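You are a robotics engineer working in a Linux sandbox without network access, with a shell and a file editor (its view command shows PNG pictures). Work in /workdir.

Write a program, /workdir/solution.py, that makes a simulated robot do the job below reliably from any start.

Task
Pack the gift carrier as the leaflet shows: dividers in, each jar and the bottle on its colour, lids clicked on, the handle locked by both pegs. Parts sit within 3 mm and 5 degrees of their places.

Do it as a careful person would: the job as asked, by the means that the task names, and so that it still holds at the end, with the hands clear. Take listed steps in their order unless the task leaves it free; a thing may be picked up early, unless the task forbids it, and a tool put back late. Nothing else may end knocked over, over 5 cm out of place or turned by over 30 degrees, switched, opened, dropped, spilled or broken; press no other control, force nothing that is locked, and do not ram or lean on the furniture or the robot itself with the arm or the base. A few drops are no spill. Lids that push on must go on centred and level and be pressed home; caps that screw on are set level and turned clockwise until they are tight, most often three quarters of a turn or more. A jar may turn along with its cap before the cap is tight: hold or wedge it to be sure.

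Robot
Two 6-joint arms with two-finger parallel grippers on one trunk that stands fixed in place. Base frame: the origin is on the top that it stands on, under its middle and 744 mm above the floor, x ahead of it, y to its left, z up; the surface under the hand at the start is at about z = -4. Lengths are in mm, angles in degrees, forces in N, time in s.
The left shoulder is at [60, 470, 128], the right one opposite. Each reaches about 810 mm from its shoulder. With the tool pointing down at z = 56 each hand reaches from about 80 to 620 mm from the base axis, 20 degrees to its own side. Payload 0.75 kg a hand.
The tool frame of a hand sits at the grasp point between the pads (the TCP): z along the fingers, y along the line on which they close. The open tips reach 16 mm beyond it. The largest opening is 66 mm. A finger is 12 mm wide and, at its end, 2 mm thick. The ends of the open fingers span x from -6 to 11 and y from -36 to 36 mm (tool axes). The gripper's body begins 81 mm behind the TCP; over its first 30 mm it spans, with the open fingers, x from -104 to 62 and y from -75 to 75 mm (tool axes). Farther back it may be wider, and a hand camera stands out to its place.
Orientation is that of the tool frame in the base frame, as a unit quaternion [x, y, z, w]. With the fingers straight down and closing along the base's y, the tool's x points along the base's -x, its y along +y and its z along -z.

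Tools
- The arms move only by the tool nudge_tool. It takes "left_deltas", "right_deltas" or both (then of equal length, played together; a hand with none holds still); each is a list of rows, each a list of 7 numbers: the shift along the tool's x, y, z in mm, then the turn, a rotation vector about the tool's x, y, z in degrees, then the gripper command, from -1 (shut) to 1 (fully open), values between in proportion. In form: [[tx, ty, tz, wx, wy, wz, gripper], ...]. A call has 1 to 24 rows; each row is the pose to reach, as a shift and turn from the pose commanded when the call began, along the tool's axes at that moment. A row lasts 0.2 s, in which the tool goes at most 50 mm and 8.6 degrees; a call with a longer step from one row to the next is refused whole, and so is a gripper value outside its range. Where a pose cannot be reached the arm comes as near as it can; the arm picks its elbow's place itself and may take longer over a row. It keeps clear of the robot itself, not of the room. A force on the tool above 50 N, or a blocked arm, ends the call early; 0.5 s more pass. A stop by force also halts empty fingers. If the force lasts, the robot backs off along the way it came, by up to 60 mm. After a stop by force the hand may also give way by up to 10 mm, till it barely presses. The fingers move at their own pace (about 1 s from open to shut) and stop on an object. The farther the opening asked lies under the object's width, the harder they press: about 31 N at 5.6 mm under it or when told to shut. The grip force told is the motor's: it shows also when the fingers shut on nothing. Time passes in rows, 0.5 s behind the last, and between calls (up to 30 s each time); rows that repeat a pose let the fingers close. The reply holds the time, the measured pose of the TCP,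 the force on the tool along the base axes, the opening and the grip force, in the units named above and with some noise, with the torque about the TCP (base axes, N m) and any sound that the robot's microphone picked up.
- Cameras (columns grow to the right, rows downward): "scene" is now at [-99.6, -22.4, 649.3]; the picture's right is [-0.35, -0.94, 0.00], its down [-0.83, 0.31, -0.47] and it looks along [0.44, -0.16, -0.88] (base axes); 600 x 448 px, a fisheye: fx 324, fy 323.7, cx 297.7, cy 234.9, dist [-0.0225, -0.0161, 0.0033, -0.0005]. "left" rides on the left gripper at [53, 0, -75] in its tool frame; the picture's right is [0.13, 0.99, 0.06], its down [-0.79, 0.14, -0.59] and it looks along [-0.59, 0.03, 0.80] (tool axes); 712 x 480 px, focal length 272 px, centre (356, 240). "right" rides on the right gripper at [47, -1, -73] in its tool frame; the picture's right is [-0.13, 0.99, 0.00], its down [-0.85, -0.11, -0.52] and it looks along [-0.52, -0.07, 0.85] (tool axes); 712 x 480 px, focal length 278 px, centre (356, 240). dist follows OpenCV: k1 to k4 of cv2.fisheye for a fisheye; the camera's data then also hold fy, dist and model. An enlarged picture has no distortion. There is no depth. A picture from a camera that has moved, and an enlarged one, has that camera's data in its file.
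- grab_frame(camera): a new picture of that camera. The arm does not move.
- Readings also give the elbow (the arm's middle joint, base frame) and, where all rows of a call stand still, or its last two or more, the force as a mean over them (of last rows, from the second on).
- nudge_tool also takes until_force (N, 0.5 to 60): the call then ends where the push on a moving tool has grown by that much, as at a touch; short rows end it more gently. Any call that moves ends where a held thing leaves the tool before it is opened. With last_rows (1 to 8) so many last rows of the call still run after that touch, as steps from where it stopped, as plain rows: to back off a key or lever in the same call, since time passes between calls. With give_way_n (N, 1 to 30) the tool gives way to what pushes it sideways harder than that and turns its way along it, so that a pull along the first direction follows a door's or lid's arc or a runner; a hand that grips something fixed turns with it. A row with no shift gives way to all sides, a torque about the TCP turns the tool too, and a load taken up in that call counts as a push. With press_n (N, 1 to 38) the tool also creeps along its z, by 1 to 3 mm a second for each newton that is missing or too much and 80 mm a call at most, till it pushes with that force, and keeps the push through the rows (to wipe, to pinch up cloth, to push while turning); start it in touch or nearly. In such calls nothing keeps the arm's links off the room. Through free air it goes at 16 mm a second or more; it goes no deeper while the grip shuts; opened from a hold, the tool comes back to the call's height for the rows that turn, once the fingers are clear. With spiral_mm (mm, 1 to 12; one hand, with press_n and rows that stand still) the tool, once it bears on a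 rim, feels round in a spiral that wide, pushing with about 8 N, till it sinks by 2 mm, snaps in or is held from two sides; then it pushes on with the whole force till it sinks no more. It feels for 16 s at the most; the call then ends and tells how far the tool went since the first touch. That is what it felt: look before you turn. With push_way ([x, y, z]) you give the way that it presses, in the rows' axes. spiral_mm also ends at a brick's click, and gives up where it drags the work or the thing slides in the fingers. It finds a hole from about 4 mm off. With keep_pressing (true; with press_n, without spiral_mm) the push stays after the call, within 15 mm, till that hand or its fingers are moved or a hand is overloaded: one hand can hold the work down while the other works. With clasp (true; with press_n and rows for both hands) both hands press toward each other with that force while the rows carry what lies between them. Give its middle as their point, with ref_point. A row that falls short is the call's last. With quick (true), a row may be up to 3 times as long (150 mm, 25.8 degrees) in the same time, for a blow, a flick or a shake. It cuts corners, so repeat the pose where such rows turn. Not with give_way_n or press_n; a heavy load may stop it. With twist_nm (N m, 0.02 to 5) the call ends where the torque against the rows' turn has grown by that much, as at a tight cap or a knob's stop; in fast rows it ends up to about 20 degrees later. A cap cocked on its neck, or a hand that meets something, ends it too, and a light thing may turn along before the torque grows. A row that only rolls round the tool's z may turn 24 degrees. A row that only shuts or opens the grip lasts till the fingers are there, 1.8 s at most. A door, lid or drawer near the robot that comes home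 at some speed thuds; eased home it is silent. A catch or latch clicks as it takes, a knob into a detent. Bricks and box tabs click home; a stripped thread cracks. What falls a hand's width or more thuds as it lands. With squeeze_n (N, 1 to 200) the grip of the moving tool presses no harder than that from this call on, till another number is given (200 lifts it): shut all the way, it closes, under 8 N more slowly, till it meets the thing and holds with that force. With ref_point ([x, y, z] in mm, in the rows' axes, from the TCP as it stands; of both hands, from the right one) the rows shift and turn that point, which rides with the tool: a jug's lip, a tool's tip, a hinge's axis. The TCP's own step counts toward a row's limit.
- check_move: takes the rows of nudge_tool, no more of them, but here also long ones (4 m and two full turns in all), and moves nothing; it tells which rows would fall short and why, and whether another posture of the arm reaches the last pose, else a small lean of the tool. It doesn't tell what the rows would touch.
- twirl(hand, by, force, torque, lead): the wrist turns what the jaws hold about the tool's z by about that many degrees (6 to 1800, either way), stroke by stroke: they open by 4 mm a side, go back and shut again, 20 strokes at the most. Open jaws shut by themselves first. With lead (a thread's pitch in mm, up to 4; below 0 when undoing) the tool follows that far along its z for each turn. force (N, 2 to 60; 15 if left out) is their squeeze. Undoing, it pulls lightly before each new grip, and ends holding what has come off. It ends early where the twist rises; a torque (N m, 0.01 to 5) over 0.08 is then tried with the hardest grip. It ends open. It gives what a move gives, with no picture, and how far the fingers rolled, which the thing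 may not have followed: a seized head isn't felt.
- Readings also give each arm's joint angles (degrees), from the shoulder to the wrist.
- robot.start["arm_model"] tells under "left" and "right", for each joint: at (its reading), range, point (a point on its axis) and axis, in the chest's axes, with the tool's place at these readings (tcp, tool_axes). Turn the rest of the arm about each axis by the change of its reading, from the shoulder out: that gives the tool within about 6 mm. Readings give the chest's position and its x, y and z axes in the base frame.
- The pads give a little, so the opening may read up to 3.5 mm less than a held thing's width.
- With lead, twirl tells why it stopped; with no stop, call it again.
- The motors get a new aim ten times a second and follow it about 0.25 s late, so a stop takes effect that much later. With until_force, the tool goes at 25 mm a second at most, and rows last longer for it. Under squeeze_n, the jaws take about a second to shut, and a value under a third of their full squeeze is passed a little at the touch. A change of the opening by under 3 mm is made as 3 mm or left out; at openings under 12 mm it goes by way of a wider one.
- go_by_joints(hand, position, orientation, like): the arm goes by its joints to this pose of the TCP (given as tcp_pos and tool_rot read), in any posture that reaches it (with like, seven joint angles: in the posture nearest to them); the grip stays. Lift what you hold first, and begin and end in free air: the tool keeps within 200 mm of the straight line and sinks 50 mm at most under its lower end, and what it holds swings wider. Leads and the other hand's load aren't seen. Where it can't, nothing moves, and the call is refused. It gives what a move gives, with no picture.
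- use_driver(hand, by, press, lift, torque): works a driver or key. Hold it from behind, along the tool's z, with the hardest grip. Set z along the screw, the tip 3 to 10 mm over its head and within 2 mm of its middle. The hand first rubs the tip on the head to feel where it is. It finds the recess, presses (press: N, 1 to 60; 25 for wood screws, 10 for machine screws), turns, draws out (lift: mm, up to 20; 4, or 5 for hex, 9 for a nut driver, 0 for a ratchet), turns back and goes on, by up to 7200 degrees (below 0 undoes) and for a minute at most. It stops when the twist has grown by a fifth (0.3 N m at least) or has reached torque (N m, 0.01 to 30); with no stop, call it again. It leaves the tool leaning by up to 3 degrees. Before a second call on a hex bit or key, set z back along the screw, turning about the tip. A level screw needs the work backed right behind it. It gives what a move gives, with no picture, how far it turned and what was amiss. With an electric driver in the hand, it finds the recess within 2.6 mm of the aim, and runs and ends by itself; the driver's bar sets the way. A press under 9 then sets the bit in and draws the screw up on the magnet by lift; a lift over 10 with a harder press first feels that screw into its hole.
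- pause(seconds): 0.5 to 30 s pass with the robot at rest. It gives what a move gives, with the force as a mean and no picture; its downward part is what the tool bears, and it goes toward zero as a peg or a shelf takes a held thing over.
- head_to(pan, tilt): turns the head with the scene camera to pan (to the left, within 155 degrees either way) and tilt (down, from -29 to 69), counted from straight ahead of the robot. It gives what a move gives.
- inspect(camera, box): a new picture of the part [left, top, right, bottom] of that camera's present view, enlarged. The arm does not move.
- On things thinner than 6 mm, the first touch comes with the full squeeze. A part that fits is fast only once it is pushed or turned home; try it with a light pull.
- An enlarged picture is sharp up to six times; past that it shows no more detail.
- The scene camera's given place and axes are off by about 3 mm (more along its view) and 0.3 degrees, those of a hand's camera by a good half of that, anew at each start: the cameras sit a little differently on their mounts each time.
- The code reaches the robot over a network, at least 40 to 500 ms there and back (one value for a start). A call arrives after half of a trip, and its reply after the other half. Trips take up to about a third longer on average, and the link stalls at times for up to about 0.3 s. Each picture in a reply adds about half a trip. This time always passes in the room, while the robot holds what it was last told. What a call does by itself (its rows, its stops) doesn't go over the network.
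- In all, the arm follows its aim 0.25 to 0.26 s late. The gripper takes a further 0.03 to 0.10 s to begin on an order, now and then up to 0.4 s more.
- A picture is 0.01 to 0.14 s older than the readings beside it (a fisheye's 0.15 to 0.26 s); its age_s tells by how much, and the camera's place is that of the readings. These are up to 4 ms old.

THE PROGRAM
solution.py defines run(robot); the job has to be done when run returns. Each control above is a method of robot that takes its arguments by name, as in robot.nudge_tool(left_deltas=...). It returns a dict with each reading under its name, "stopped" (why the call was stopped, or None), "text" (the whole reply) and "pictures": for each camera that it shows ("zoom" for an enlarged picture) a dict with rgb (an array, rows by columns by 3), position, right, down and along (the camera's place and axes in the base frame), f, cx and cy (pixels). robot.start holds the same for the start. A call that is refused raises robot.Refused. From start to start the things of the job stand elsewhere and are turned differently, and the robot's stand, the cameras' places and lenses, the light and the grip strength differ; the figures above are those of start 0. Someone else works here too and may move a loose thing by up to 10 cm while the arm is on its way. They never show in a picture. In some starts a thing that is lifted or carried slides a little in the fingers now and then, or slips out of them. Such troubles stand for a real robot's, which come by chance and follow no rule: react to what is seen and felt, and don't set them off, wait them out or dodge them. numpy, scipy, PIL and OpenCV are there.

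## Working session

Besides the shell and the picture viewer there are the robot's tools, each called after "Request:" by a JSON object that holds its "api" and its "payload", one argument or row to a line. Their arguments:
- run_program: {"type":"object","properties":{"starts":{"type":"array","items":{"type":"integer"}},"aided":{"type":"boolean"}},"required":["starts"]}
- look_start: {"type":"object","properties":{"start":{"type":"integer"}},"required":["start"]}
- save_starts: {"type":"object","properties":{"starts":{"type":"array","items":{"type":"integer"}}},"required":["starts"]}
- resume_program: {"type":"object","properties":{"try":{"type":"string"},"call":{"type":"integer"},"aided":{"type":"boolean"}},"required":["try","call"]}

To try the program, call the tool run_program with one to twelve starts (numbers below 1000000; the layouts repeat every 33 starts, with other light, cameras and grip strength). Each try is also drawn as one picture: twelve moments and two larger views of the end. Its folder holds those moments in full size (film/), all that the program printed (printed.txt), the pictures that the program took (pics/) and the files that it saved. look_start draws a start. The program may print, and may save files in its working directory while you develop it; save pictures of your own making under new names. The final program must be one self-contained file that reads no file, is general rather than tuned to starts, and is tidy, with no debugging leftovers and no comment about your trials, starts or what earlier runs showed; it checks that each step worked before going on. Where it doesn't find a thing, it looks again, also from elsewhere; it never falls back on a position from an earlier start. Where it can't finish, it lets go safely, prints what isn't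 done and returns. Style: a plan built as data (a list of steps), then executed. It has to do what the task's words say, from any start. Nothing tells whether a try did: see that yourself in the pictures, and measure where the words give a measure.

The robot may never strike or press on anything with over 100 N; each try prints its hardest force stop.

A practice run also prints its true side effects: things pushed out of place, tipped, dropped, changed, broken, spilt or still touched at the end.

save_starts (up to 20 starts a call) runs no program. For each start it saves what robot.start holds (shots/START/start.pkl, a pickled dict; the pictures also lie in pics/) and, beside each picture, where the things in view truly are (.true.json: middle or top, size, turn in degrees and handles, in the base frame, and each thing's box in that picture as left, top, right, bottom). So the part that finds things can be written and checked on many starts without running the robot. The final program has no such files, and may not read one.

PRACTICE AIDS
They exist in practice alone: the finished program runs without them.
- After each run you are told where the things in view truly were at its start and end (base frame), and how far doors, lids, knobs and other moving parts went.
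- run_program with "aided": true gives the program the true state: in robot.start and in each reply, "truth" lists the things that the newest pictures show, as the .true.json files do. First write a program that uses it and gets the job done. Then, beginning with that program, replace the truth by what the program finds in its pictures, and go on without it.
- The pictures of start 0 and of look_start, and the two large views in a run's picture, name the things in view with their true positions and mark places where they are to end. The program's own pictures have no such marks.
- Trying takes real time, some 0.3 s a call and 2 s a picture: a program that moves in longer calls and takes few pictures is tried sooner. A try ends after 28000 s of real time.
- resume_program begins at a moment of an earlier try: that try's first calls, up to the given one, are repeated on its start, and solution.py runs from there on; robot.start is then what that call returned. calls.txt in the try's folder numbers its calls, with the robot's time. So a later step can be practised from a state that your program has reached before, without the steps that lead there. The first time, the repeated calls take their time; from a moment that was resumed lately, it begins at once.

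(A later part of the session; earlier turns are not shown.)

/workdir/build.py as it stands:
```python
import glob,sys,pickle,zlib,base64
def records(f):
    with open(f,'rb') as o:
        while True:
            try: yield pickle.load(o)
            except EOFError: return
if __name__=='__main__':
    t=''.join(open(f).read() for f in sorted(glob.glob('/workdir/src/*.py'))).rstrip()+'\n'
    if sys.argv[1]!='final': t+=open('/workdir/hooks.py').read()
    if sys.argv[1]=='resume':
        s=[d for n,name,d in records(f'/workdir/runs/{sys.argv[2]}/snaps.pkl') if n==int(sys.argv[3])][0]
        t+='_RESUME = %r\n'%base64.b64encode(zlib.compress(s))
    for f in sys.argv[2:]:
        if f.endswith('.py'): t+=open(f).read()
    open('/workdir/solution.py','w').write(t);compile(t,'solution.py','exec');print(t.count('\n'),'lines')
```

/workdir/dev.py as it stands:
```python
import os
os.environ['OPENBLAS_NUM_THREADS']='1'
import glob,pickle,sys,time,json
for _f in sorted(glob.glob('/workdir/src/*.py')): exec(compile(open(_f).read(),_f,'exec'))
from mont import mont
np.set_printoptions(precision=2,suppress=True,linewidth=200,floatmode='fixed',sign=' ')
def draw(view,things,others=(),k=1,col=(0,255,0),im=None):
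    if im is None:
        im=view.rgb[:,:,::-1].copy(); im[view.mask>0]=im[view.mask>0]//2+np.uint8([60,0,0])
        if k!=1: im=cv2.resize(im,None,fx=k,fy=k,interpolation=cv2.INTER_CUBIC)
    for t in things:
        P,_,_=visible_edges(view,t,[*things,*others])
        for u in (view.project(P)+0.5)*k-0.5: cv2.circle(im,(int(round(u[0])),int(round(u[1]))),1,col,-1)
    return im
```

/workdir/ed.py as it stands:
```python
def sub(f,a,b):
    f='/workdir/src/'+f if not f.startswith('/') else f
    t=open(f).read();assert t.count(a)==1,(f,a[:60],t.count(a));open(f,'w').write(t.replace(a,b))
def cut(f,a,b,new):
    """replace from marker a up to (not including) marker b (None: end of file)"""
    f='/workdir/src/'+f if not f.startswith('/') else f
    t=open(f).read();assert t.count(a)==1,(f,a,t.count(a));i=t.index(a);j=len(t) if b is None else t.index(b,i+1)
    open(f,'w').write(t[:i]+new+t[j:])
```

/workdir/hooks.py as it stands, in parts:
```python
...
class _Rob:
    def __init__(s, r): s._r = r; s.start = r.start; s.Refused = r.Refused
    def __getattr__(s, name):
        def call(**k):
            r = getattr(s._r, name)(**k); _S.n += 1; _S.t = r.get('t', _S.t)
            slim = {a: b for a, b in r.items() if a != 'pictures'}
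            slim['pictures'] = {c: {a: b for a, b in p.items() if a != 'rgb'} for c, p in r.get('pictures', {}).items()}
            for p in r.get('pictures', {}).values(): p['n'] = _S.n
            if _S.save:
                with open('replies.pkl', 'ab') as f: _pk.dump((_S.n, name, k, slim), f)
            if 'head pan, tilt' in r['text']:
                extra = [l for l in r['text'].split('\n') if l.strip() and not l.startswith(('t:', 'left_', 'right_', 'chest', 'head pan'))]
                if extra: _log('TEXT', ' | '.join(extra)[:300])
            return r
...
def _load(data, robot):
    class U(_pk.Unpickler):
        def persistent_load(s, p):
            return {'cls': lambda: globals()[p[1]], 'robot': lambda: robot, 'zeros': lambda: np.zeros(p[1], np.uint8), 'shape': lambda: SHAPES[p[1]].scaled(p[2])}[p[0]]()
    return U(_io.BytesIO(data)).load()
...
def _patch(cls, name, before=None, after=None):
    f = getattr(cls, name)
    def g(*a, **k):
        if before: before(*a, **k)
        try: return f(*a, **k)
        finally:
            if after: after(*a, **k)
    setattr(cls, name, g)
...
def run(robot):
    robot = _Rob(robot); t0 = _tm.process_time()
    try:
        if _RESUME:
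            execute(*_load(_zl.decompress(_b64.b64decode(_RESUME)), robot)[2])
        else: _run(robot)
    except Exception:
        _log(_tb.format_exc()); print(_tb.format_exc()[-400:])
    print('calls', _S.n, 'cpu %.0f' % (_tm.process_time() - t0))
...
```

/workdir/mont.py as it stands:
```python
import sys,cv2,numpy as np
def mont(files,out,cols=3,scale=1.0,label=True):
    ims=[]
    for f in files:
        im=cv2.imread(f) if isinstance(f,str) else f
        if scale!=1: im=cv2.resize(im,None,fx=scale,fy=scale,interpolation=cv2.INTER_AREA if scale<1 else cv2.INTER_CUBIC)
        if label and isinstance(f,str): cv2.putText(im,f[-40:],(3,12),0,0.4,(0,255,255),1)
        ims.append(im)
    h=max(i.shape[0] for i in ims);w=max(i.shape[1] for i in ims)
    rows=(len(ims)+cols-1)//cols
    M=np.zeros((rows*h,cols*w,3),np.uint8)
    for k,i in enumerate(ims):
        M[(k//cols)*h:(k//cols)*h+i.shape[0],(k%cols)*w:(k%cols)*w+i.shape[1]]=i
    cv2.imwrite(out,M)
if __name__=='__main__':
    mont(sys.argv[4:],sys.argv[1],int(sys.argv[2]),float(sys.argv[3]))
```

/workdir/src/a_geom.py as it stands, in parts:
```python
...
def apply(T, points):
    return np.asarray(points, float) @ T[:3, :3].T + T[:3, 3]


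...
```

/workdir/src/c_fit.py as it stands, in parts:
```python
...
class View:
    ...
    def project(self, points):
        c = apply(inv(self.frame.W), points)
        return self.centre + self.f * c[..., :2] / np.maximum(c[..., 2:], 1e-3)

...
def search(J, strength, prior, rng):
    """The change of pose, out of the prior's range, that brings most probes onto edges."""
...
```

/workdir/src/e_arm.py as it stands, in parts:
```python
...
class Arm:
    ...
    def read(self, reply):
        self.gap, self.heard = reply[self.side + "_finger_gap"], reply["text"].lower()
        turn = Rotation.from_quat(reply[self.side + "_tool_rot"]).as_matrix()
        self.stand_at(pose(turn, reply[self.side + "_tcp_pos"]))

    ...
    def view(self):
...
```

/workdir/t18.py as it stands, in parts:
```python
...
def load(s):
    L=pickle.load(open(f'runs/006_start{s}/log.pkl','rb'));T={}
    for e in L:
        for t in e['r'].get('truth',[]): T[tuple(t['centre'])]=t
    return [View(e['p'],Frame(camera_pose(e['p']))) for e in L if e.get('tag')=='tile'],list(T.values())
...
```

```bash
cd /workdir; cut -c1-230 runs/011_start1/log.txt | sed 's/  */ /g; s/\[ /[/g' | grep -v "^ *File\|Traceback\|~~" | head -250 | awk 'NR<60 && /fit|mv/ {next} {print}' | head -190
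```

```text
 10 6 scene carrier@[294,97,0] leaflet@[515,-15,0] handle@[440,202,-1] longdivider@[329,326,1] shortdivider@[290,325,1] shortdivider@[251,323,2] bottle@[318,-273,0] jar@[367,-90,0]h52 jar@[394,-217,0]h35 jar@[441,-127,0]h-78
 11 34 TEXT left joints allow a turn about the tool's z of: [330.0, -20.0]
 12 35 TEXT left joints allow a turn about the tool's z of: [330.0, -20.0]
 14 40 TEXT left joints allow a turn about the tool's z of: [300.0, -50.0]
 16 44 TEXT left joints allow a turn about the tool's z of: [200.0, -140.0]
 18 48 TEXT left joints allow a turn about the tool's z of: [130.0, -220.0]
 20 54 TEXT left joints allow a turn about the tool's z of: [70.0, -270.0]
 22 59 TEXT left joints allow a turn about the tool's z of: [40.0, -300.0]
 24 63 TEXT left joints allow a turn about the tool's z of: [30.0, -310.0]
 26 70 TEXT left joints allow a turn about the tool's z of: [160.0, -180.0]
 27 72 TEXT left joints allow a turn about the tool's z of: [180.0, -160.0]
 28 78 TEXT right joints allow a turn about the tool's z of: [290.0, -60.0]
 29 80 TEXT right joints allow a turn about the tool's z of: [330.0, -10.0]
 31 85 TEXT right joints allow a turn about the tool's z of: [260.0, -80.0]
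 33 89 TEXT right joints allow a turn about the tool's z of: [260.0, -90.0]
 35 94 TEXT right joints allow a turn about the tool's z of: [250.0, -90.0]
 37 98 TEXT right joints allow a turn about the tool's z of: [180.0, -160.0]
 39 102 TEXT right joints allow a turn about the tool's z of: [80.0, -260.0]
 41 108 TEXT right joints allow a turn about the tool's z of: [30.0, -310.0]
 43 114 TEXT right joints allow a turn about the tool's z of: [140.0, -200.0]
 44 117 TEXT right joints allow a turn about the tool's z of: [180.0, -160.0]
 44 117 fit [36] carrier 0.82/461 | frame[9.3 4.2 -0.4 -0.6 -3.8 0.4]
 44 117 fit [36] carrier 0.82/459 | frame[0.1 0.1 -0.1 0.0 -0.0 -0.0]
 44 117 fit [38] carrier 0.85/406 | frame[9.6 4.9 -3.9 -2.4 -1.6 2.2]
 44 117 fit [38] carrier 0.85/406 | frame[0.0 0.0 -0.0 0.0 -0.0 0.0]
 44 117 fit [40] carrier 0.81/469 | frame[6.2 0.9 -12.4 0.4 0.9 3.1]
 44 117 fit [40] carrier 0.81/469 | frame[0.1 0.1 -0.1 0.0 -0.0 -0.0]
 44 117 fit [42] carrier 0.88/440 | frame[-7.9 -1.0 -7.7 2.3 0.1 2.5]
 44 117 fit [42] carrier 0.88/440 | frame[-0.1 -0.0 0.0 -0.0 0.0 0.0]
 44 117 fit [5, 6, 7, 8, 9, 10] carrier 0.84/786 | head[1.6 2.7 1.5 -0.0 -0.0 0.6]
 44 117 fit [8, 9, 10] leaflet 0.71/107 | leaflet[11.4 -8.3 -0.0 -0.0 0.0 0.6]
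 44 117 calib 14 k 0.9789 [300.35 104.38 -8.21] (array([0.06, 0.21, 0.24, 1.80, -0.34, 0.95]), array([1.40, -1.69, 1.22, 0.02, 0.12, 0.08]), array([0.01, -0.12, 0.08])) (array([0.41, 0.00, 0.17, 0.28, -2.84, 
 44 117 fit [13] carrier 0.83/382 | frame[0.7 -0.1 -0.2 -0.1 -0.1 -0.0]
 44 117 fit [15] carrier 0.79/379 | frame[-0.0 -1.0 -0.1 -0.2 0.1 0.3]
 44 117 fit [17] carrier 0.87/364 | frame[-0.8 -0.5 -0.5 -0.2 0.1 0.1]
 44 117 fit [19] carrier 0.84/269 | frame[-0.7 0.3 -0.5 -0.1 0.2 0.2]
 44 117 fit [21] carrier 0.86/421 | frame[-0.2 0.8 0.8 0.3 -0.1 -0.1]
 44 117 fit [23] carrier 0.85/328 | frame[-0.3 0.7 0.1 0.2 0.1 0.2]
 44 117 fit [25] carrier 0.88/320 | frame[0.8 1.1 0.0 0.3 -0.1 -0.2]
 44 117 fit [30] carrier 0.85/374 | frame[-1.0 0.2 -0.7 0.1 0.2 -0.0]
 44 117 fit [32] carrier 0.83/433 | frame[-0.0 1.0 -0.1 0.3 0.0 -0.1]
 44 117 fit [34] carrier 0.85/422 | frame[-0.8 0.2 -0.1 -0.0 0.1 0.0]
 44 117 fit [36] carrier 0.82/459 | frame[0.9 -0.0 0.6 -0.1 -0.1 -0.1]
 44 117 fit [38] carrier 0.85/406 | frame[0.1 0.5 -0.5 0.1 0.0 0.1]
 44 117 fit [40] carrier 0.81/469 | frame[-0.3 0.5 -0.5 -0.0 -0.0 -0.0]
 44 117 fit [42] carrier 0.88/440 | frame[-0.0 -0.8 0.0 -0.1 0.1 0.0]
 44 117 fit [5, 6, 7, 8, 9, 10] carrier 0.84/787 | head[0.3 0.2 -0.1 -0.0 0.0 0.0]
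 44 117 fit [8, 9, 10] leaflet 0.71/107 | leaflet[0.2 0.3 -0.1 0.0 0.0 0.0]
 44 117 calib 14 k 0.9789 [300.47 104.64 -8.37] (array([0.10, 0.24, 0.25, 1.79, -0.34, 0.97]), array([1.48, -1.62, 1.15, 0.03, 0.11, 0.07]), array([0.06, -0.00, 0.05])) (array([0.42, 0.01, 0.15, 0.28, -2.84, 
 44 117 scene carrier@[300,105,-8] leaflet@[527,-24,-8] handle@[447,213,-9] longdivider@[334,338,-7] shortdivider@[295,336,-7] shortdivider@[255,334,-7] bottle@[330,-270,-9] jar@[377,-84,-8]h52 jar@[406,-212,-8]h35 jar@[452,-1
 44 117 >make_plan
 44 117 hues [-12, 27, -94, 116, 52]
 44 117 >perform long divider
 44 117 >take left long divider@[334, 338, -7] cost 6.5 tilt 0 seat q[-26, 4, 127, -2, 49, 60]
 45 131 TEXT left joints allow a turn about the tool's z of: [110.0, -230.0]
 45 131 mv 20 [334.40 335.10 58.20] miss [-0.47 -0.06 0.04] [-0.08 -0.09 0.21] gap 19.4
 45 131 >locate left long divider@[334, 338, -7]
 46 131 fit [46] long divider 0.86/81 | long divider[-1.3 2.1 1.3 -0.0 -0.0 -0.1] tool[0.0 0.0 1.3 0.0 -0.1 -0.0]
 46 131 fit [46] long divider 0.86/81 | long divider[0.0 0.0 0.2 -0.0 -0.0 -0.0] tool[-0.0 0.0 0.2 0.0 -0.2 -0.0]
 47 134 TEXT left joints allow a turn about the tool's z of: [110.0, -230.0]
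 47 134 mv 2 [332.40 333.70 49.60] miss [-0.50 -0.40 -0.05] [-0.35 0.08 0.27] gap 19.4
 48 136 TEXT left joints allow a turn about the tool's z of: [110.0, -230.0]
 48 136 mv 4 [332.40 333.70 28.10] miss [0.37 -0.87 -0.39] [0.22 0.29 -0.25] gap 19.4
 49 137 TEXT left joints allow a turn about the tool's z of: [110.0, -230.0]
 49 137 mv 1 [332.40 333.70 28.10] miss [0.48 -0.20 0.43] [0.23 -0.20 0.23] gap 19.4
 50 138 TEXT left joints allow a turn about the tool's z of: [110.0, -230.0]
 50 138 fingers 0.0 6.8
 51 141 TEXT left joints allow a turn about the tool's z of: [110.0, -230.0]
 51 141 mv 6 [333.10 334.00 58.60] miss [0.17 0.67 -0.99] [0.02 0.03 -0.01] gap 6.8
 51 141 >insert left
 52 145 TEXT left joints allow a turn about the tool's z of: [140.0, -210.0]
 52 145 mv 16 [300.40 102.00 78.90] miss [0.38 1.28 -0.27] [0.09 -0.01 -0.02] gap 6.8
 52 145 >watch left
 54 145 fit [54] carrier 0.85/385 | carrier[0.3 -0.3 -0.0 0.0 0.0 0.0]
 54 145 fit [53, 54] long divider 0.80/154 | pads[0.0 0.1 4.9 -0.8 -0.6 -0.0]
 54 145 fit [53, 54] long divider 0.81/154 carrier 0.86/514 | pads[-0.2 -0.0 0.4 0.1 -0.2 0.0] carrier[-0.0 -0.0 -0.0 0.0 0.0 -0.0] tool[0.4 0.5 0.3 -0.0 0.0 0.0]
 54 145 rel [2.07 -0.66 36.51 -0.76 0.48 0.05] pads [-0.16 0.05 5.31 -0.72 -0.73 0.02] fix [0.40 0.52 0.30 -0.02 0.03 0.03]
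 55 148 TEXT left joints allow a turn about the tool's z of: [140.0, -210.0]
 55 148 mv 1 [300.90 102.30 77.10] miss [0.44 0.52 0.39] [-0.01 -0.32 -0.20] gap 6.8
 56 149 TEXT left joints allow a turn about the tool's z of: [140.0, -210.0]
 56 149 mv 1 [300.90 102.30 77.10] miss [-0.17 0.04 0.05] [-0.09 0.08 -0.03] gap 6.8
 57 151 TEXT left joints allow a turn about the tool's z of: [140.0, -210.0]
 57 151 mv 5 [300.90 102.30 68.10] miss [-0.24 0.17 -0.51] [0.14 -0.15 -0.08] gap 6.8
 57 151 >watch left
 59 151 fit [59] carrier 0.86/365 | carrier[0.0 -0.0 -0.0 -0.0 0.0 0.0]
 59 151 fit [58, 59] long divider 0.81/146 | pads[0.1 -0.1 0.0 0.2 0.0 0.0]
 59 151 fit [58, 59] long divider 0.81/148 carrier 0.87/490 | pads[-0.1 0.1 0.0 -0.1 -0.0 0.0] carrier[-0.0 -0.0 -0.0 -0.0 0.0 -0.0] tool[0.3 -0.1 0.1 -0.0 -0.0 -0.0]
 59 151 rel [0.68 0.20 26.73 0.01 -0.17 -0.03] pads [-0.17 0.03 5.34 -0.59 -0.71 0.06] fix [0.71 0.43 0.44 -0.02 0.03 -0.01]
 60 155 TEXT left joints allow a turn about the tool's z of: [140.0, -210.0]
 60 155 mv 9 [300.90 102.30 40.80] miss [0.01 -0.26 0.08] [0.16 0.04 -0.19] gap 6.8
 61 157 TEXT left joints allow a turn about the tool's z of: [140.0, -210.0]
 61 157 mv 2 [300.90 102.30 39.80] miss [0.29 -0.46 0.88] [-0.09 -0.03 -0.19] gap 6.8 push [0.00 -0.01 -4.00]
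 61 157 >let_go left carrier@[301, 105, -8]
 62 158 TEXT left joints allow a turn about the tool's z of: [140.0, -210.0]
 62 158 mv 2 [301.20 101.80 40.70] miss [0.01 0.19 0.21] [0.08 -0.08 -0.00] gap 6.8
 63 160 TEXT left joints allow a turn about the tool's z of: [140.0, -210.0]
 63 160 fingers 14.8 14.8
 64 162 TEXT left joints allow a turn about the tool's z of: [140.0, -210.0]
 64 162 mv 5 [301.90 101.90 66.70] miss [1.17 -0.89 1.43] [-0.05 -0.13 0.04] gap 14.8
 64 162 >measure left long divider@[301, 105, 1]
 66 162 fit [65, 66] long divider 0.82/179 carrier 0.86/563 | long divider[-0.3 -0.6 -0.2 -0.3 -0.2 0.2] carrier[-0.0 -0.0 -0.0 -0.0 0.0 -0.0] tool[-0.1 -0.1 -0.0 -0.0 -0.0 0.0]
 66 162 MEASURED long divider [-0.56 -1.03 -0.09 -0.44 -0.15 -0.00]
 66 162 >perform short divider 1
 66 162 >take left short divider@[255, 334, -7] cost 7.2 tilt 12 seat q[-19, -14, 148, -18, 43, 79]
 67 169 TEXT left joints allow a turn about the tool's z of: [90.0, -250.0]
 67 169 mv 22 [253.80 364.60 58.60] miss [1.54 -0.78 0.35] [0.14 0.25 -0.21] gap 19.8
 67 169 >locate left short divider@[255, 334, -7]
 68 169 fit [68] short divider 0.80/76 | short divider[0.4 1.0 1.4 0.0 0.0 -0.0] tool[0.0 0.0 1.4 -0.0 0.2 0.0]
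 68 169 fit [68] short divider 0.87/76 | short divider[-1.7 -0.0 -0.0 0.0 -0.0 0.0] tool[0.1 -0.0 -0.2 -0.0 -0.2 0.0]
 69 172 TEXT left joints allow a turn about the tool's z of: [100.0, -250.0]
 69 172 mv 2 [252.90 363.20 50.00] miss [-0.53 -0.24 0.09] [-0.21 0.22 0.33] gap 19.8
 70 174 TEXT left joints allow a turn about the tool's z of: [90.0, -250.0]
 70 174 mv 4 [252.90 363.20 29.80] miss [-1.23 -0.10 0.62] [0.04 0.06 -0.18] gap 19.8
 71 175 TEXT left joints allow a turn about the tool's z of: [90.0, -250.0]
 71 175 mv 1 [252.90 363.20 29.80] miss [-0.28 0.88 -0.17] [-0.05 -0.15 0.08] gap 19.8
 72 176 TEXT left joints allow a turn about the tool's z of: [90.0, -250.0]
 72 176 mv 1 [252.90 363.20 29.80] miss [-0.16 0.67 -0.26] [0.11 -0.14 0.24] gap 19.8
 73 178 TEXT left joints allow a turn about the tool's z of: [90.0, -250.0]
 73 178 fingers 0.0 6.8
 74 180 TEXT left joints allow a turn about the tool's z of: [100.0, -250.0]
 74 180 mv 6 [252.40 363.60 59.50] miss [0.73 0.36 0.58] [-0.01 -0.22 0.13] gap 6.8
 74 180 >insert left
 75 185 TEXT left joints allow a turn about the tool's z of: [240.0, -100.0]
 75 185 mv 19 [268.10 77.00 79.30] miss [-0.24 0.10 -0.47] [-0.11 -0.19 0.05] gap 6.8
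 75 185 >watch left
 77 185 fit [77] carrier 0.83/260 | carrier[0.0 -0.0 -0.0 0.0 0.0 -0.0]
 77 185 fit [76, 77] short divider 0.77/51 | pads[-0.2 -0.2 -1.9 -0.3 -1.0 0.2]
 77 185 fit [76, 77] short divider 0.76/51 carrier 0.84/495 | pads[-0.0 -0.0 0.0 0.3 -0.0 -0.0] carrier[-0.0 0.0 -0.0 0.0 -0.0 0.0] tool[-0.1 0.5 0.5 -0.0 -0.0 -0.0]
 77 185 rel [-0.06 -0.18 44.89 0.02 1.19 -0.17] pads [-0.24 -0.24 -1.84 0.02 -1.02 0.22] fix [-0.08 0.47 0.48 -0.00 -0.02 -0.01]
 78 188 TEXT left joints allow a turn about the tool's z of: [240.0, -100.0]
 78 188 mv 3 [268.50 77.30 70.40] miss [0.52 -0.24 0.04] [0.00 -0.06 -0.04] gap 6.8
 79 189 TEXT left joints allow a turn about the tool's z of: [240.0, -100.0]
 79 189 mv 1 [268.50 77.30 70.40] miss [-0.26 0.57 -0.17] [0.22 0.17 0.10] gap 6.8
 80 190 TEXT left joints allow a turn about the tool's z of: [240.0, -100.0]
 80 190 mv 1 [268.50 77.30 70.40] miss [-0.25 0.27 0.63] [0.24 0.17 -0.01] gap 6.8
 81 192 TEXT left joints allow a turn about the tool's z of: [240.0, -100.0]
 81 192 mv 1 [268.50 77.30 70.40] miss [0.01 -0.54 -0.08] [-0.21 0.05 -0.18] gap 6.8
 82 194 TEXT left joints allow a turn about the tool's z of: [240.0, -100.0]
 82 194 mv 5 [268.50 77.30 61.40] miss [-0.69 0.18 -0.17] [-0.23 0.08 -0.11] gap 6.8
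 82 194 >watch left
 84 194 fit [84] carrier 0.83/238 | carrier[-0.0 0.1 -0.0 0.0 -0.0 -0.0]
 84 194 fit [83, 84] short divider 0.85/43 | pads[-0.1 0.1 1.1 0.0 0.6 -0.0]
 84 194 fit [83, 84] short divider 0.86/41 carrier 0.84/429 | pads[-0.2 0.0 0.4 0.0 -0.2 -0.0] carrier[-0.0 -0.0 -0.0 -0.0 -0.0 0.0] tool[0.2 0.0 0.1 0.0 0.1 0.0]
 84 194 rel [0.58 0.07 25.34 0.27 -0.44 -0.15] pads [-0.56 -0.13 -0.29 0.08 -0.61 0.21] fix [0.08 0.52 0.54 0.03 0.05 -0.00]
 85 198 TEXT left joints allow a turn about the tool's z of: [240.0, -100.0]
 85 198 mv 9 [267.70 77.10 35.60] miss [0.07 0.03 1.22] [-0.14 0.03 -0.10] gap 6.8
 86 200 TEXT left joints allow a turn about the tool's z of: [240.0, -100.0]
 86 200 mv 2 [267.70 77.10 34.60] miss [0.15 -0.28 2.02] [-0.24 -0.08 -0.23] gap 6.8 push [0.00 -0.01 -4.00]
 86 200 >let_go left carrier@[301, 105, -8]
 87 201 TEXT left joints allow a turn about the tool's z of: [240.0, -100.0]
 87 201 mv 2 [267.90 76.80 36.60] miss [0.79 -0.20 0.10] [-0.11 -0.11 -0.01] gap 6.8
 88 202 TEXT left joints allow a turn about the tool's z of: [240.0, -100.0]
 88 202 fingers 14.8 14.8
 89 205 TEXT left joints allow a turn about the tool's z of: [240.0, -100.0]
 89 205 mv 6 [268.40 76.60 68.00] miss [0.80 -0.81 2.37] [-0.21 -0.19 0.24] gap 14.8
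 89 205 >measure left short divider@[301, 75, 3]
 91 205 fit [90, 91] short divider 0.86/99 carrier 0.84/473 | short divider[0.3 0.2 0.4 0.1 0.2 0.2] carrier[0.1 -0.1 -0.0 0.0 -0.0 0.0] tool[-0.2 -0.0 0.0 0.0 -0.1 0.0]
 91 205 MEASURED short divider [-0.74 1.03 1.67 0.50 0.44 -0.06]
 91 205 >perform short divider 2
 91 205 >take left short divider@[295, 336, -7] cost 7.3 tilt 12 seat q[-15, -7, 141, -18, 44, 83]
 92 212 TEXT left joints allow a turn about the tool's z of: [90.0, -250.0]
 92 212 mv 24 [293.00 366.60 58.50] miss [-0.78 1.80 0.59] [0.16 0.04 0.13] gap 19.8
 92 212 >locate left short divider@[295, 336, -7]
 93 212 fit [93] short divider 0.87/78 | short divider[-1.7 1.8 1.0 0.0 -0.0 -0.1] tool[0.0 0.0 1.0 -0.2 0.0 0.0]
 93 212 fit [93] short divider 0.87/78 | short divider[0.1 -0.1 0.2 0.0 -0.0 0.0] tool[0.0 -0.0 0.2 -0.1 -0.1 0.0]
 94 215 TEXT left joints allow a turn about the tool's z of: [90.0, -250.0]
 94 215 mv 2 [291.50 364.90 49.70] miss [0.91 0.29 -0.29] [-0.08 -0.23 0.25] gap 19.8
 95 217 TEXT left joints allow a turn about the tool's z of: [90.0, -250.0]
 95 217 mv 4 [291.50 364.90 29.50] miss [-0.32 -0.77 0.19] [-0.16 -0.22 -0.03] gap 19.8
 96 218 TEXT left joints allow a turn about the tool's z of: [90.0, -250.0]
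 96 218 mv 1 [291.50 364.90 29.50] miss [1.15 0.56 -0.51] [-0.08 0.20 0.01] gap 19.8
 97 219 TEXT left joints allow a turn about the tool's z of: [90.0, -250.0]
 97 219 mv 1 [291.50 364.90 29.50] miss [0.80 0.55 0.31] [0.17 -0.04 0.04] gap 19.8
 98 220 TEXT left joints allow a turn about the tool's z of: [90.0, -250.0]
 98 220 mv 1 [291.50 364.90 29.50] miss [0.09 -0.37 -0.19] [0.01 -0.21 0.05] gap 19.8
 99 222 TEXT left joints allow a turn about the tool's z of: [90.0, -250.0]
 99 222 fingers 0.0 6.8
 100 224 TEXT left joints allow a turn about the tool's z of: [90.0, -250.0]
 100 224 mv 6 [291.40 364.00 59.40] miss [-0.10 -0.53 0.20] [0.03 -0.12 0.27] gap 6.8
 100 224 >insert left
 101 229 TEXT left joints allow a turn about the tool's z of: [240.0, -100.0]
 101 229 mv 18 [272.30 135.70 79.60] miss [-0.75 -0.95 -1.65] [-0.03 0.14 -0.18] gap 6.8
 101 229 >watch left
 103 229 fit [103] carrier 0.84/292 | carrier[-0.2 0.1 0.0 -0.0 -0.0 -0.0]
 103 229 fit [102, 103] short divider 0.79/66 | pads[-0.7 0.0 -0.0 -0.8 0.5 0.2]
 103 229 fit [102, 103] short divider 0.80/67 carrier 0.84/531 | pads[-0.1 -0.1 0.3 0.2 -0.1 -0.1] carrier[0.0 0.0 0.0 -0.0 -0.0 0.0] tool[-0.0 0.4 0.6 0.0 -0.0 -0.0]
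 103 229 rel [0.25 0.55 40.81 -0.47 -0.52 -0.12] pads [-0.80 -0.06 0.25 -0.51 0.39 0.09] fix [-0.04 0.40 0.59 0.02 -0.03 -0.00]
 104 232 TEXT left joints allow a turn about the tool's z of: [240.0, -100.0]
 104 232 mv 2 [271.20 135.70 72.70] miss [-0.28 -1.13 0.81] [-0.14 0.17 -0.13] gap 6.8
 105 233 TEXT left joints allow a turn about the tool's z of: [240.0, -100.0]
```

```bash
cd /workdir && cat > lg.py <<'E'
import sys,re
# lg.py run from to [exclude-regex] [width]
r=sys.argv[1];a=int(sys.argv[2]);b=int(sys.argv[3]);ex=sys.argv[4] if len(sys.argv)>4 else 'zzzz';w=int(sys.argv[5]) if len(sys.argv)>5 else 200
for l in open(f'runs/{r}/log.txt'):
    m=re.match(r' *(\d+) +(\d+) +(.*)',l)
    if not m or not a<=int(m[1])<=b or 'joints allow' in l or re.search(ex,m[3]): continue
    t=re.sub(r' +',' ',m[3]).replace('[ ','[').replace(', ',',')
    if t.startswith(('mv','rel')): t=re.sub(r'-?\d+\.\d\d',lambda x:'%.1f'%float(x[0]),t)
    t=re.sub(r'(?<![\d.])-?0\.0+(?!\d)','0',t);t=re.sub(r'(?<![\d])0\.','.',t)
    print(m[1],t[:w])
E
python3 - <<'E'
from ed import *
sub('/workdir/hooks.py',"'chest', 'head pan'))]","'chest', 'head pan')) and 'joints allow' not in l]")
E
python3 lg.py 011_start1 116 200; python3 lg.py 011_start4 44 200 '^mv|^fit|^>[lwmi]|fingers' 700
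```

```text
116 fit [115,116] short divider .88/108 carrier .84/513 | short divider[.2 0 -.2 -.1 -.1 0] carrier[.3 -.3 0 0 0 0] tool[-.2 .1 .1 -.1 -.1 0]
116 MEASURED short divider [.11 -.45 .49 -.10 .02 -.07]
116 >perform jar 1
116 >take right jar@[350,-154,-8] cost 5.1 tilt 12 seat q[47,15,107,-1,48,1]
117 mv 21 [330.0 440.0 280.0] miss [-.5 -.3 -1.6] [.2 -.1 -.1] gap 14.8
118 mv 23 [350.6 -153.8 84.3] miss [-1.2 .6 -.9] [0 -.1 .1] gap 55.1
118 >locate right jar@[350,-154,-8]
119 fit [119] jar .72/109 | jar[-1.4 .7 .9 0 0 0] tool[0 0 .9 0 0 0]
119 fit [119] jar .71/109 | jar[0 -.1 .2 0 0 0] tool[0 0 .2 0 0 0]
120 mv 2 [349.1 -153.2 75.3] miss [-.6 .1 0] [0 .1 0] gap 55.1
121 mv 5 [349.1 -153.2 46.8] miss [-.6 .3 .6] [.1 .2 .1] gap 55.1
122 mv 1 [349.1 -153.2 46.8] miss [-.9 -.8 -1.0] [-.2 0 0] gap 55.1
123 mv 1 [349.1 -153.2 46.8] miss [-.5 -.7 -.3] [-.2 0 0] gap 55.1
124 mv 1 [349.1 -153.2 46.8] miss [-.7 .1 -.2] [.1 0 0] gap 55.1
125 fingers 0 42.1
126 mv 6 [348.8 -151.9 77.6] miss [-.1 .5 .7] [.1 .1 0] gap 42.1
126 >insert right
127 mv 21 [328.7 46.0 99.6] miss [-.8 -.3 -.5] [0 .2 -.1] gap 42.1
127 >watch right
129 fit [129] carrier .86/408 | carrier[-.1 .1 0 0 0 0]
129 fit [128,129] jar .67/137 | pads[-1.9 -.1 -.3 .5 -.1 -.1]
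129 fit [128,129] jar .73/134 carrier .85/592 | pads[.5 0 -1.0 .1 0 0] carrier[0 0 0 0 0 0] tool[-.7 .5 .3 .1 0 .1]
129 rel [1.4 -.8 43.5 -.4 .2 -.2] pads [-1.4 -.2 -1.3 .6 -.1 -.1] fix [-.7 .5 .3 .1 0 .1]
130 mv 3 [327.7 45.3 91.1] miss [-.1 .4 2.0] [0 -.1 .2] gap 42.1
131 mv 6 [327.7 45.3 82.1] miss [0 0 -.5] [.1 0 0] gap 42.1
131 >watch right
133 fit [133] carrier .86/395 | carrier[.1 -.1 0 0 0 0]
133 fit [132,133] jar .71/129 | pads[.2 .1 -1.0 0 -.1 0]
133 fit [132,133] jar .71/129 carrier .86/565 | pads[.1 0 0 0 0 0] carrier[0 0 0 0 0 0] tool[-.2 -.1 .1 0 0 0]
133 rel [-.2 .3 27.4 0 -.3 0] pads [-1.2 -.1 -2.3 .6 -.2 -.1] fix [-1.0 .3 .3 .1 0 .1]
134 mv 10 [328.2 45.6 53.9] miss [1.1 1.2 3.8] [.5 -.2 -.1] gap 42.1
135 mv 2 [328.2 45.6 52.9] miss [.7 .6 4.7] [.2 -.2 -.1] gap 42.1
136 mv 2 [328.2 45.6 61.7] miss [1.2 1.1 1.0] [.1 -.1 -.1] gap 42.1
137 mv 4 [327.6 45.1 53.9] miss [1.4 1.4 3.5] [.6 -.3 -.2] gap 42.1
138 mv 2 [327.6 45.1 52.9] miss [1.0 .6 4.5] [.2 -.1 .1] gap 42.1
139 mv 2 [328.2 45.6 61.5] miss [.5 .6 .3] [.3 -.1 0] gap 42.1
140 mv 3 [329.5 46.1 53.9] miss [.2 1.3 3.6] [.4 -.3 0] gap 42.1
141 mv 2 [329.5 46.1 52.9] miss [0 .9 4.5] [.2 -.2 .2] gap 42.1
142 mv 2 [328.2 45.6 61.5] miss [1.1 1.1 2.4] [.2 -.1 .1] gap 42.1
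143 mv 4 [331.7 45.7 53.9] miss [-1.0 1.1 3.5] [.3 -.3 .2] gap 42.1
144 mv 2 [331.7 45.7 52.9] miss [-.8 1.1 4.4] [.3 -.3 .5] gap 42.1
145 mv 2 [328.2 45.6 61.5] miss [-.2 .7 .3] [.2 -.2 -.1] gap 42.1
146 mv 3 [329.4 46.3 53.9] miss [-.6 .9 3.4] [.3 -.1 0] gap 42.1
147 mv 2 [329.4 46.3 52.9] miss [-.2 1.1 4.4] [.4 -.2 .1] gap 42.1
148 mv 2 [328.2 45.6 61.5] miss [.7 2.0 1.9] [.3 .1 0] gap 42.1
149 mv 4 [327.5 44.0 53.9] miss [-.5 .6 3.4] [.3 0 .1] gap 42.1
150 mv 2 [327.5 44.0 52.9] miss [.3 1.4 5.2] [.4 -.1 -.2] gap 42.1
151 mv 2 [328.2 45.6 62.2] miss [.5 1.0 -.2] [.2 -.1 0] gap 42.1
152 mv 3 [326.2 46.6 53.9] miss [2.1 .7 3.6] [.2 -.4 .2] gap 42.1
153 mv 2 [326.2 46.6 52.9] miss [2.3 .7 4.5] [.4 -.5 0] gap 42.1
154 mv 2 [328.2 45.6 61.7] miss [1.4 2.0 2.1] [.1 -.2 -.1] gap 42.1
155 mv 4 [326.9 45.5 53.9] miss [1.7 .9 3.5] [.4 -.2 -.1] gap 42.1
156 mv 2 [326.9 45.5 52.9] miss [1.5 1.1 4.6] [.4 -.3 0] gap 42.1
157 mv 2 [328.2 45.6 61.8] miss [1.4 2.4 3.9] [.5 -.1 0] gap 42.1
157 SETBACK the jar does not go home
157 Traceback (most recent call last):
46 calib 14 k .9996 [294.53 28.35 -4.76] (array([.69,.23,.09,-.30,-.02,.78]),array([.46,-1.66,1.33,.08,-.01,0]),array([.05,-.06,.34])) (array([.27,-.26,-.05,.52,-2.23,2.00]),array([-1.98,.87,3.41,.17,-.14,-.02]),array([-.24,-.03,-.27])) res [1.06 1.11 .64 .20 .20 .12]
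46 calib 14 k .9995 [294.68 28.45 -4.85] (array([.70,.24,.10,-.31,-.02,.77]),array([.44,-1.67,1.36,.08,-.01,0]),array([.11,-.05,.34])) (array([.27,-.25,-.06,.52,-2.23,1.98]),array([-2.02,.88,3.43,.17,-.14,-.02]),array([-.12,.04,-.34])) res [.74 .97 .46 .17 .16 .10]
46 scene carrier@[295,28,-5] leaflet@[523,-101,-5] handle@[399,203,-6] longdivider@[239,260,-3] shortdivider@[201,247,-4] shortdivider@[164,234,-5] bottle@[220,-359,-6] jar@[370,-153,-5]h35 jar@[278,-282,-5]h52 jar@[394,-260,-5]h3 jar@[456,-184,-5]h107 jar@[453,-359,-5]h-85 lid@[422,29,-5] lid@[90,-295,-5] lid@[320,289,-5] lid@[116,-65,-5] lid@[473,389,-5] peg@[447,-73,-5] peg@[197,-187,-5]
46 hues [-88,39,5,55,126]
46 >perform long divider
46 >take left long divider@[239,260,-3] cost 5.9 tilt 0 seat q[-51,-1,133,0,48,21]
55 rel [1.9 -.2 44.5 -.5 -.1 .2] pads [.1 .3 0 -.3 .1 -.1] fix [.3 0 0 -.1 0 0]
62 rel [-.6 -.4 28.0 -.1 .1 0] pads [.1 .4 0 -.4 .1 -.1] fix [.5 -.3 -.1 -.2 0 0]
69 MEASURED long divider [-.64 -.50 -.06 -.74 -.19 .15]
69 >perform short divider 1
69 >take left short divider@[201,247,-4] cost 7.8 tilt 12 seat q[-61,9,119,3,63,9]
81 rel [-1.9 -2.0 45.7 -.2 .8 .1] pads [.6 .3 -1.8 .2 .5 0] fix [.4 -.7 .5 .1 .2 0]
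88 rel [-.3 2.8 34.2 .5 -1.4 -.3] pads [.4 .3 -1.3 .2 -1.3 .2] fix [.5 -.9 .3 .1 .2 0]
96 rel [-.1 3.2 33.9 .8 -1.1 -.4] pads [-.1 .4 -1.1 .2 -2.8 .2] fix [.4 -.6 .5 .1 .2 0]
103 rel [0 -.4 27.8 -.1 -.4 -.1] pads [-.2 .3 -1.0 .2 -3.2 .2] fix [.6 -.7 .6 .1 .3 0]
110 MEASURED short divider [-.84 .21 1.05 1.07 -.81 .11]
110 >perform short divider 2
110 >take left short divider@[164,234,-5] cost 8.5 tilt 12 seat q[-68,8,121,1,63,3]
120 rel [.2 -1.8 41.0 -.2 .1 .2] pads [-.8 .1 .5 .2 -.1 -.2] fix [-.1 -.1 0 0 -.2 -.1]
127 rel [0 0 28.2 -.1 .1 0] pads [-.6 .1 .3 0 .1 -.1] fix [-.2 -.2 -.2 0 -.4 0]
134 MEASURED short divider [-1.38 -1.07 -.59 -.71 .41 -.09]
134 >perform jar 1
134 >take right jar@[453,-359,-5] cost 4.8 tilt 12 seat q[16,11,112,-1,47,-1]
138 SETBACK the jar is not where it was seen
138 Traceback (most recent call last):
```

View /workdir/runs/011_start1/film.png

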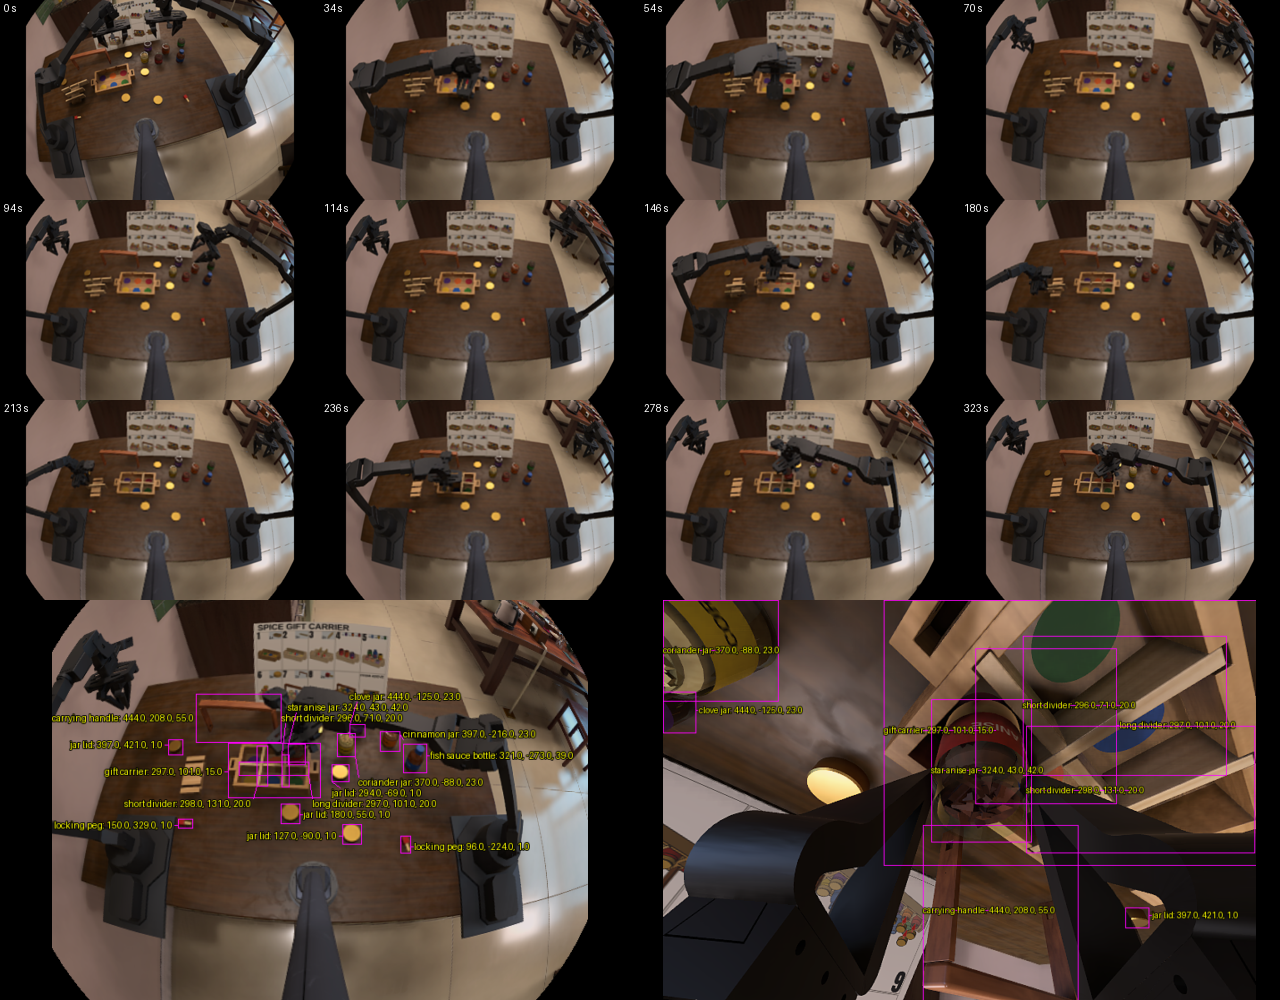

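```bash
cd /workdir && ls runs/011_start1/pics | sed -n '20,24p'; cat > rp.py <<'E'
from dev import *
from build import records
exec(compile(open('/workdir/hooks.py').read(),'hooks.py','exec'),sys.modules['dev'].__dict__)
from dev import *
import dev
S=dev._S;S.save=False;S.out='/dev/null'
class Diverged(Exception): pass
class Replay:
    Refused=RuntimeError
    def __init__(s,run):
        s.run=run;s.R={n:(name,k,r) for n,name,k,r in records(f'runs/{run}/replies.pkl')}
        f=f"shots/{run.split('start')[1]}/start.pkl"
        s.start=s.R[0][2] if 0 in s.R else pickle.load(open(f,'rb')) if os.path.exists(f) else None
        s.snaps=list(records(f'runs/{run}/snaps.pkl')) if os.path.exists(f'runs/{run}/snaps.pkl') else []
        s.rob=dev._Rob(s)
    def reply(s,n):
        name,k,r=s.R[n];r=dict(r);r['pictures']={c:dict(p,n=n,rgb=cv2.imread(glob.glob(f'runs/{s.run}/pics/{n:03d}_*.png')[0])[:,:,::-1].copy()) for c,p in r['pictures'].items()};return r
    def pic(s,n): return list(s.reply(n)['pictures'].values())[0]
    def __getattr__(s,name):
        def call(**k):
            if S.n+1 not in s.R or s.R[S.n+1][0]!=name: raise Diverged(name)
            return s.reply(S.n+1)
        return call
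    def state(s,n,name):
        d=[d for m,x,d in s.snaps if m==n and x==name][0];a,k,st=dev._load(d,s.rob);S.n=n;S.scene=a[0];S.state=st;return a
    def each(s,name):
        for m,x,d in s.snaps:
            if x==name: yield m,s.state(m,name)
VIEWS=[]
dev._patch(View,'__init__',None,lambda s,*a:(VIEWS.append(s),VIEWS.__delitem__(slice(0,-12))))
def crop(view,things,k=2,pad=25,others=None,gamma=.7):
    im=draw(view,things,S.scene.things if others is None else others,k)
    uv=view.project(apply(things[0].W,things[0].shape.points));a=np.clip(uv.min(0)-pad,0,view.size-40)*k;b=np.clip(uv.max(0)+pad,40,view.size)*k
    im=im[int(a[1]):int(b[1]),int(a[0]):int(b[0])];return np.ascontiguousarray((255*(im/255)**gamma).astype(np.uint8))
def fitw(im,w=460,h=400):
    k=min(w/im.shape[1],h/im.shape[0]);return cv2.resize(im,None,fx=k,fy=k,interpolation=cv2.INTER_AREA if k<1 else cv2.INTER_CUBIC)
E
python3 - <<'E'
from ed import *
sub('/workdir/hooks.py',"    try:\n        if _RESUME:","""    with open('replies.pkl', 'ab') as f: _pk.dump((0, 'start', {}, dict(robot.start, pictures={c: {a: b for a, b in p.items() if a != 'rgb'} for c, p in robot.start.get('pictures', {}).items()})), f)
    try:\n        if _RESUME:""")
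E
cat > t24.py <<'E'
from rp import *
R=Replay('011_start1');ims=[]
for n,name in((45,'locate'),(118,'locate'),(127,'watch'),(131,'watch')):
    a=R.state(n,name);getattr(dev,name)(*a);t=a[2] if name=='locate' else a[1].held
    for v in VIEWS[-1 if name=='locate' else -2:]: ims.append(fitw(crop(v,[t],3),520,520))
mont(ims,'tmp/m.png',3)
E
python3 t24.py; python3 lg.py 011_start4 44 200 '^mv|^>|fingers|rel|pads|carrier|^[a-eg-zMS]'
```

```text
011_zoom.png
015_left.json
015_left.png
018_left.json
018_left.png
46 fit [8,9] leaflet .87/91 | leaflet[5.8 3.9 -.1 0 0 .3]
46 fit [8,9] leaflet .87/91 | leaflet[.1 .3 -.1 0 0 0]
48 fit [48] long divider .86/114 | long divider[-1.1 1.7 1.2 0 0 0] tool[0 0 1.2 0 .1 0]
48 fit [48] long divider .86/114 | long divider[0 0 .1 0 0 0] tool[0 0 .1 0 0 0]
71 fit [71] short divider .87/73 | short divider[-.7 2.2 1.1 0 0 .1] tool[0 0 1.1 .4 0 0]
71 fit [71] short divider .88/71 | short divider[.5 .1 .5 0 0 .1] tool[0 0 .5 .2 0 0]
113 fit [113] short divider .87/64 | short divider[-2.4 1.6 1.3 0 0 .4] tool[0 0 1.3 .3 0 0]
113 fit [113] short divider .88/68 | short divider[.6 .1 .7 0 0 0] tool[0 0 .6 .1 0 0]
138 fit [138] jar .12/107 | jar[-2.5 2.6 .3 0 0 0] tool[0 0 .3 0 0 0]
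138 fit [138] jar .11/107 | jar[.2 -.1 .2 0 0 0] tool[0 0 .2 0 0 0]
138 Traceback (most recent call last):Traceback (most recent call last):
  File "/workdir/t24.py", line 4, in <module>
    a=R.state(n,name);getattr(dev,name)(*a);t=a[2] if name=='locate' else a[1].held
                      ~~~~~~~~~~~~~~~~~^^^^
  File "hooks.py", line 53, in g
    try: r = f(*a, **k)
             ~^^^^^^^^^
  File "/workdir/src/h_hands.py", line 58, in locate
    raise Setback(f"the {thing.kind} is not where it was seen")
dev.Setback: the long divider is not where it was seen
```

View /workdir/tmp/m.png

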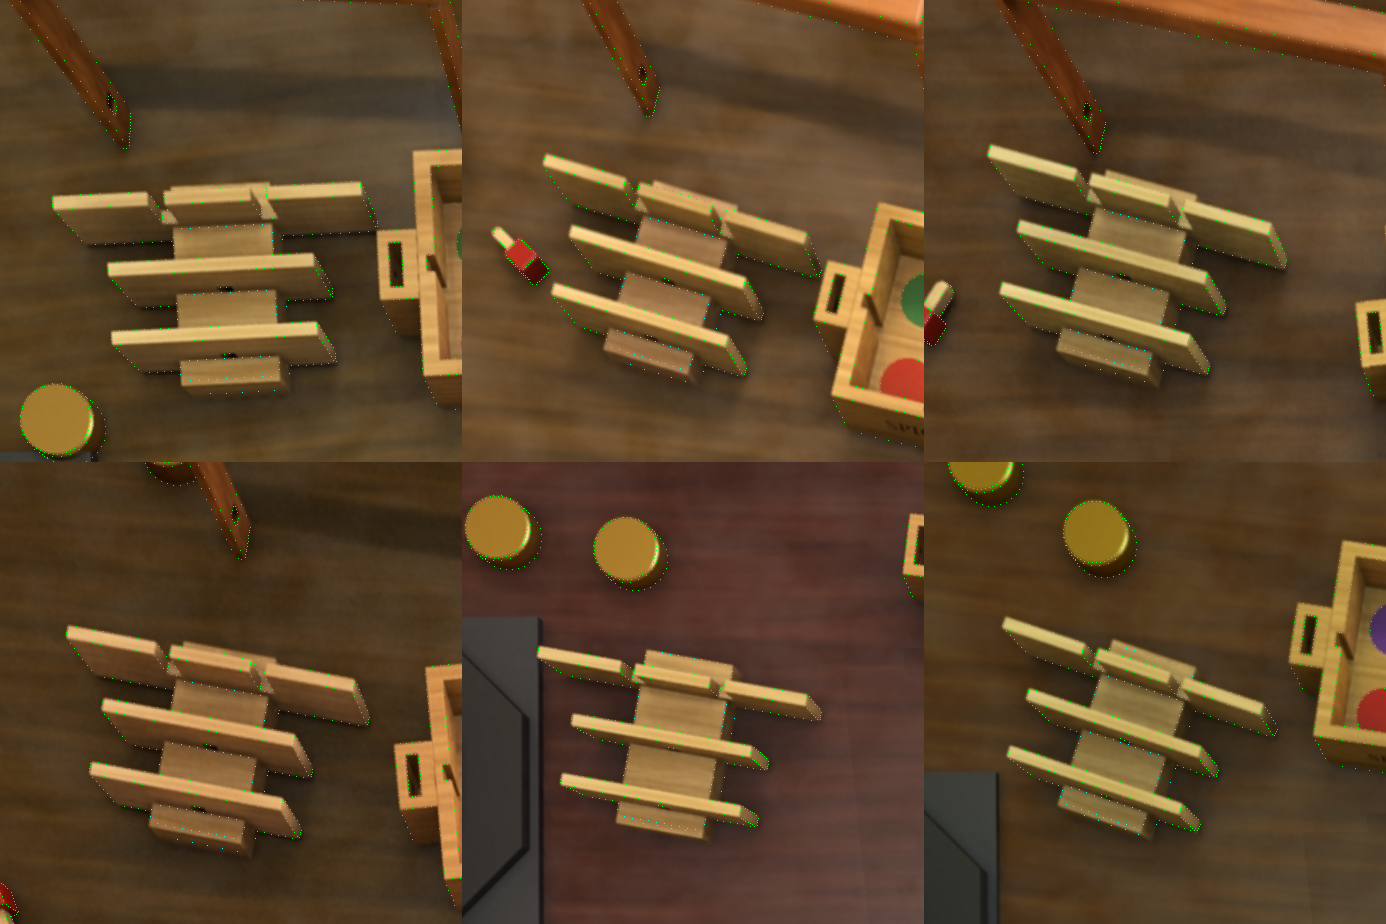

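```bash
cd /workdir && head -22 runs/011_start1/calls.txt | tr '\n' ';'; ls runs/011_start1/pics/*.png | sed 's/.*\///' | head -22 | tr '\n' ' '; wc -l runs/011_start1/calls.txt; python3 - <<'E'
from ed import *
sub('/workdir/rp.py',"glob.glob(f'runs/{s.run}/pics/{n:03d}_*.png')[0]","s.files[n]")
sub('/workdir/rp.py',"        s.rob=","""        ns=[n for n in s.R if n and s.R[n][2]['pictures']];fs=sorted((f for f in glob.glob(f'runs/{run}/pics/*.png') if '/000_' not in f),key=lambda f:int(f.split('/')[-1].split('_')[0]))
        if len(ns)!=len(fs): print('pics',len(ns),len(fs))
        s.files=dict(zip(ns[::-1],fs[::-1]))
        s.rob=""")
E
python3 t24.py
```

```text
1 2.3 s go_by_joints;2 4.6 s go_by_joints;3 6.4 s head_to;4 6.9 s grab_frame;5 7.7 s inspect;6 8.4 s inspect;7 9.1 s inspect;8 9.9 s inspect;9 10.6 s inspect;10 11.4 s inspect;11 34.2 s nudge_tool;12 35.4 s nudge_tool;13 35.9 s grab_frame;14 40.0 s nudge_tool;15 40.5 s grab_frame;16 44.3 s nudge_tool;17 44.8 s grab_frame;18 47.8 s nudge_tool;19 48.3 s grab_frame;20 53.6 s nudge_tool;21 54.2 s grab_frame;22 58.9 s nudge_tool;000_left.png 000_right.png 000_scene.png 005_scene.png 006_zoom.png 007_zoom.png 008_zoom.png 009_zoom.png 010_zoom.png 011_zoom.png 015_left.png 018_left.png 020_left.png 023_left.png 026_left.png 029_left.png 031_left.png 038_right.png 041_right.png 043_right.png 046_right.png 048_right.png 157 runs/011_start1/calls.txt
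```

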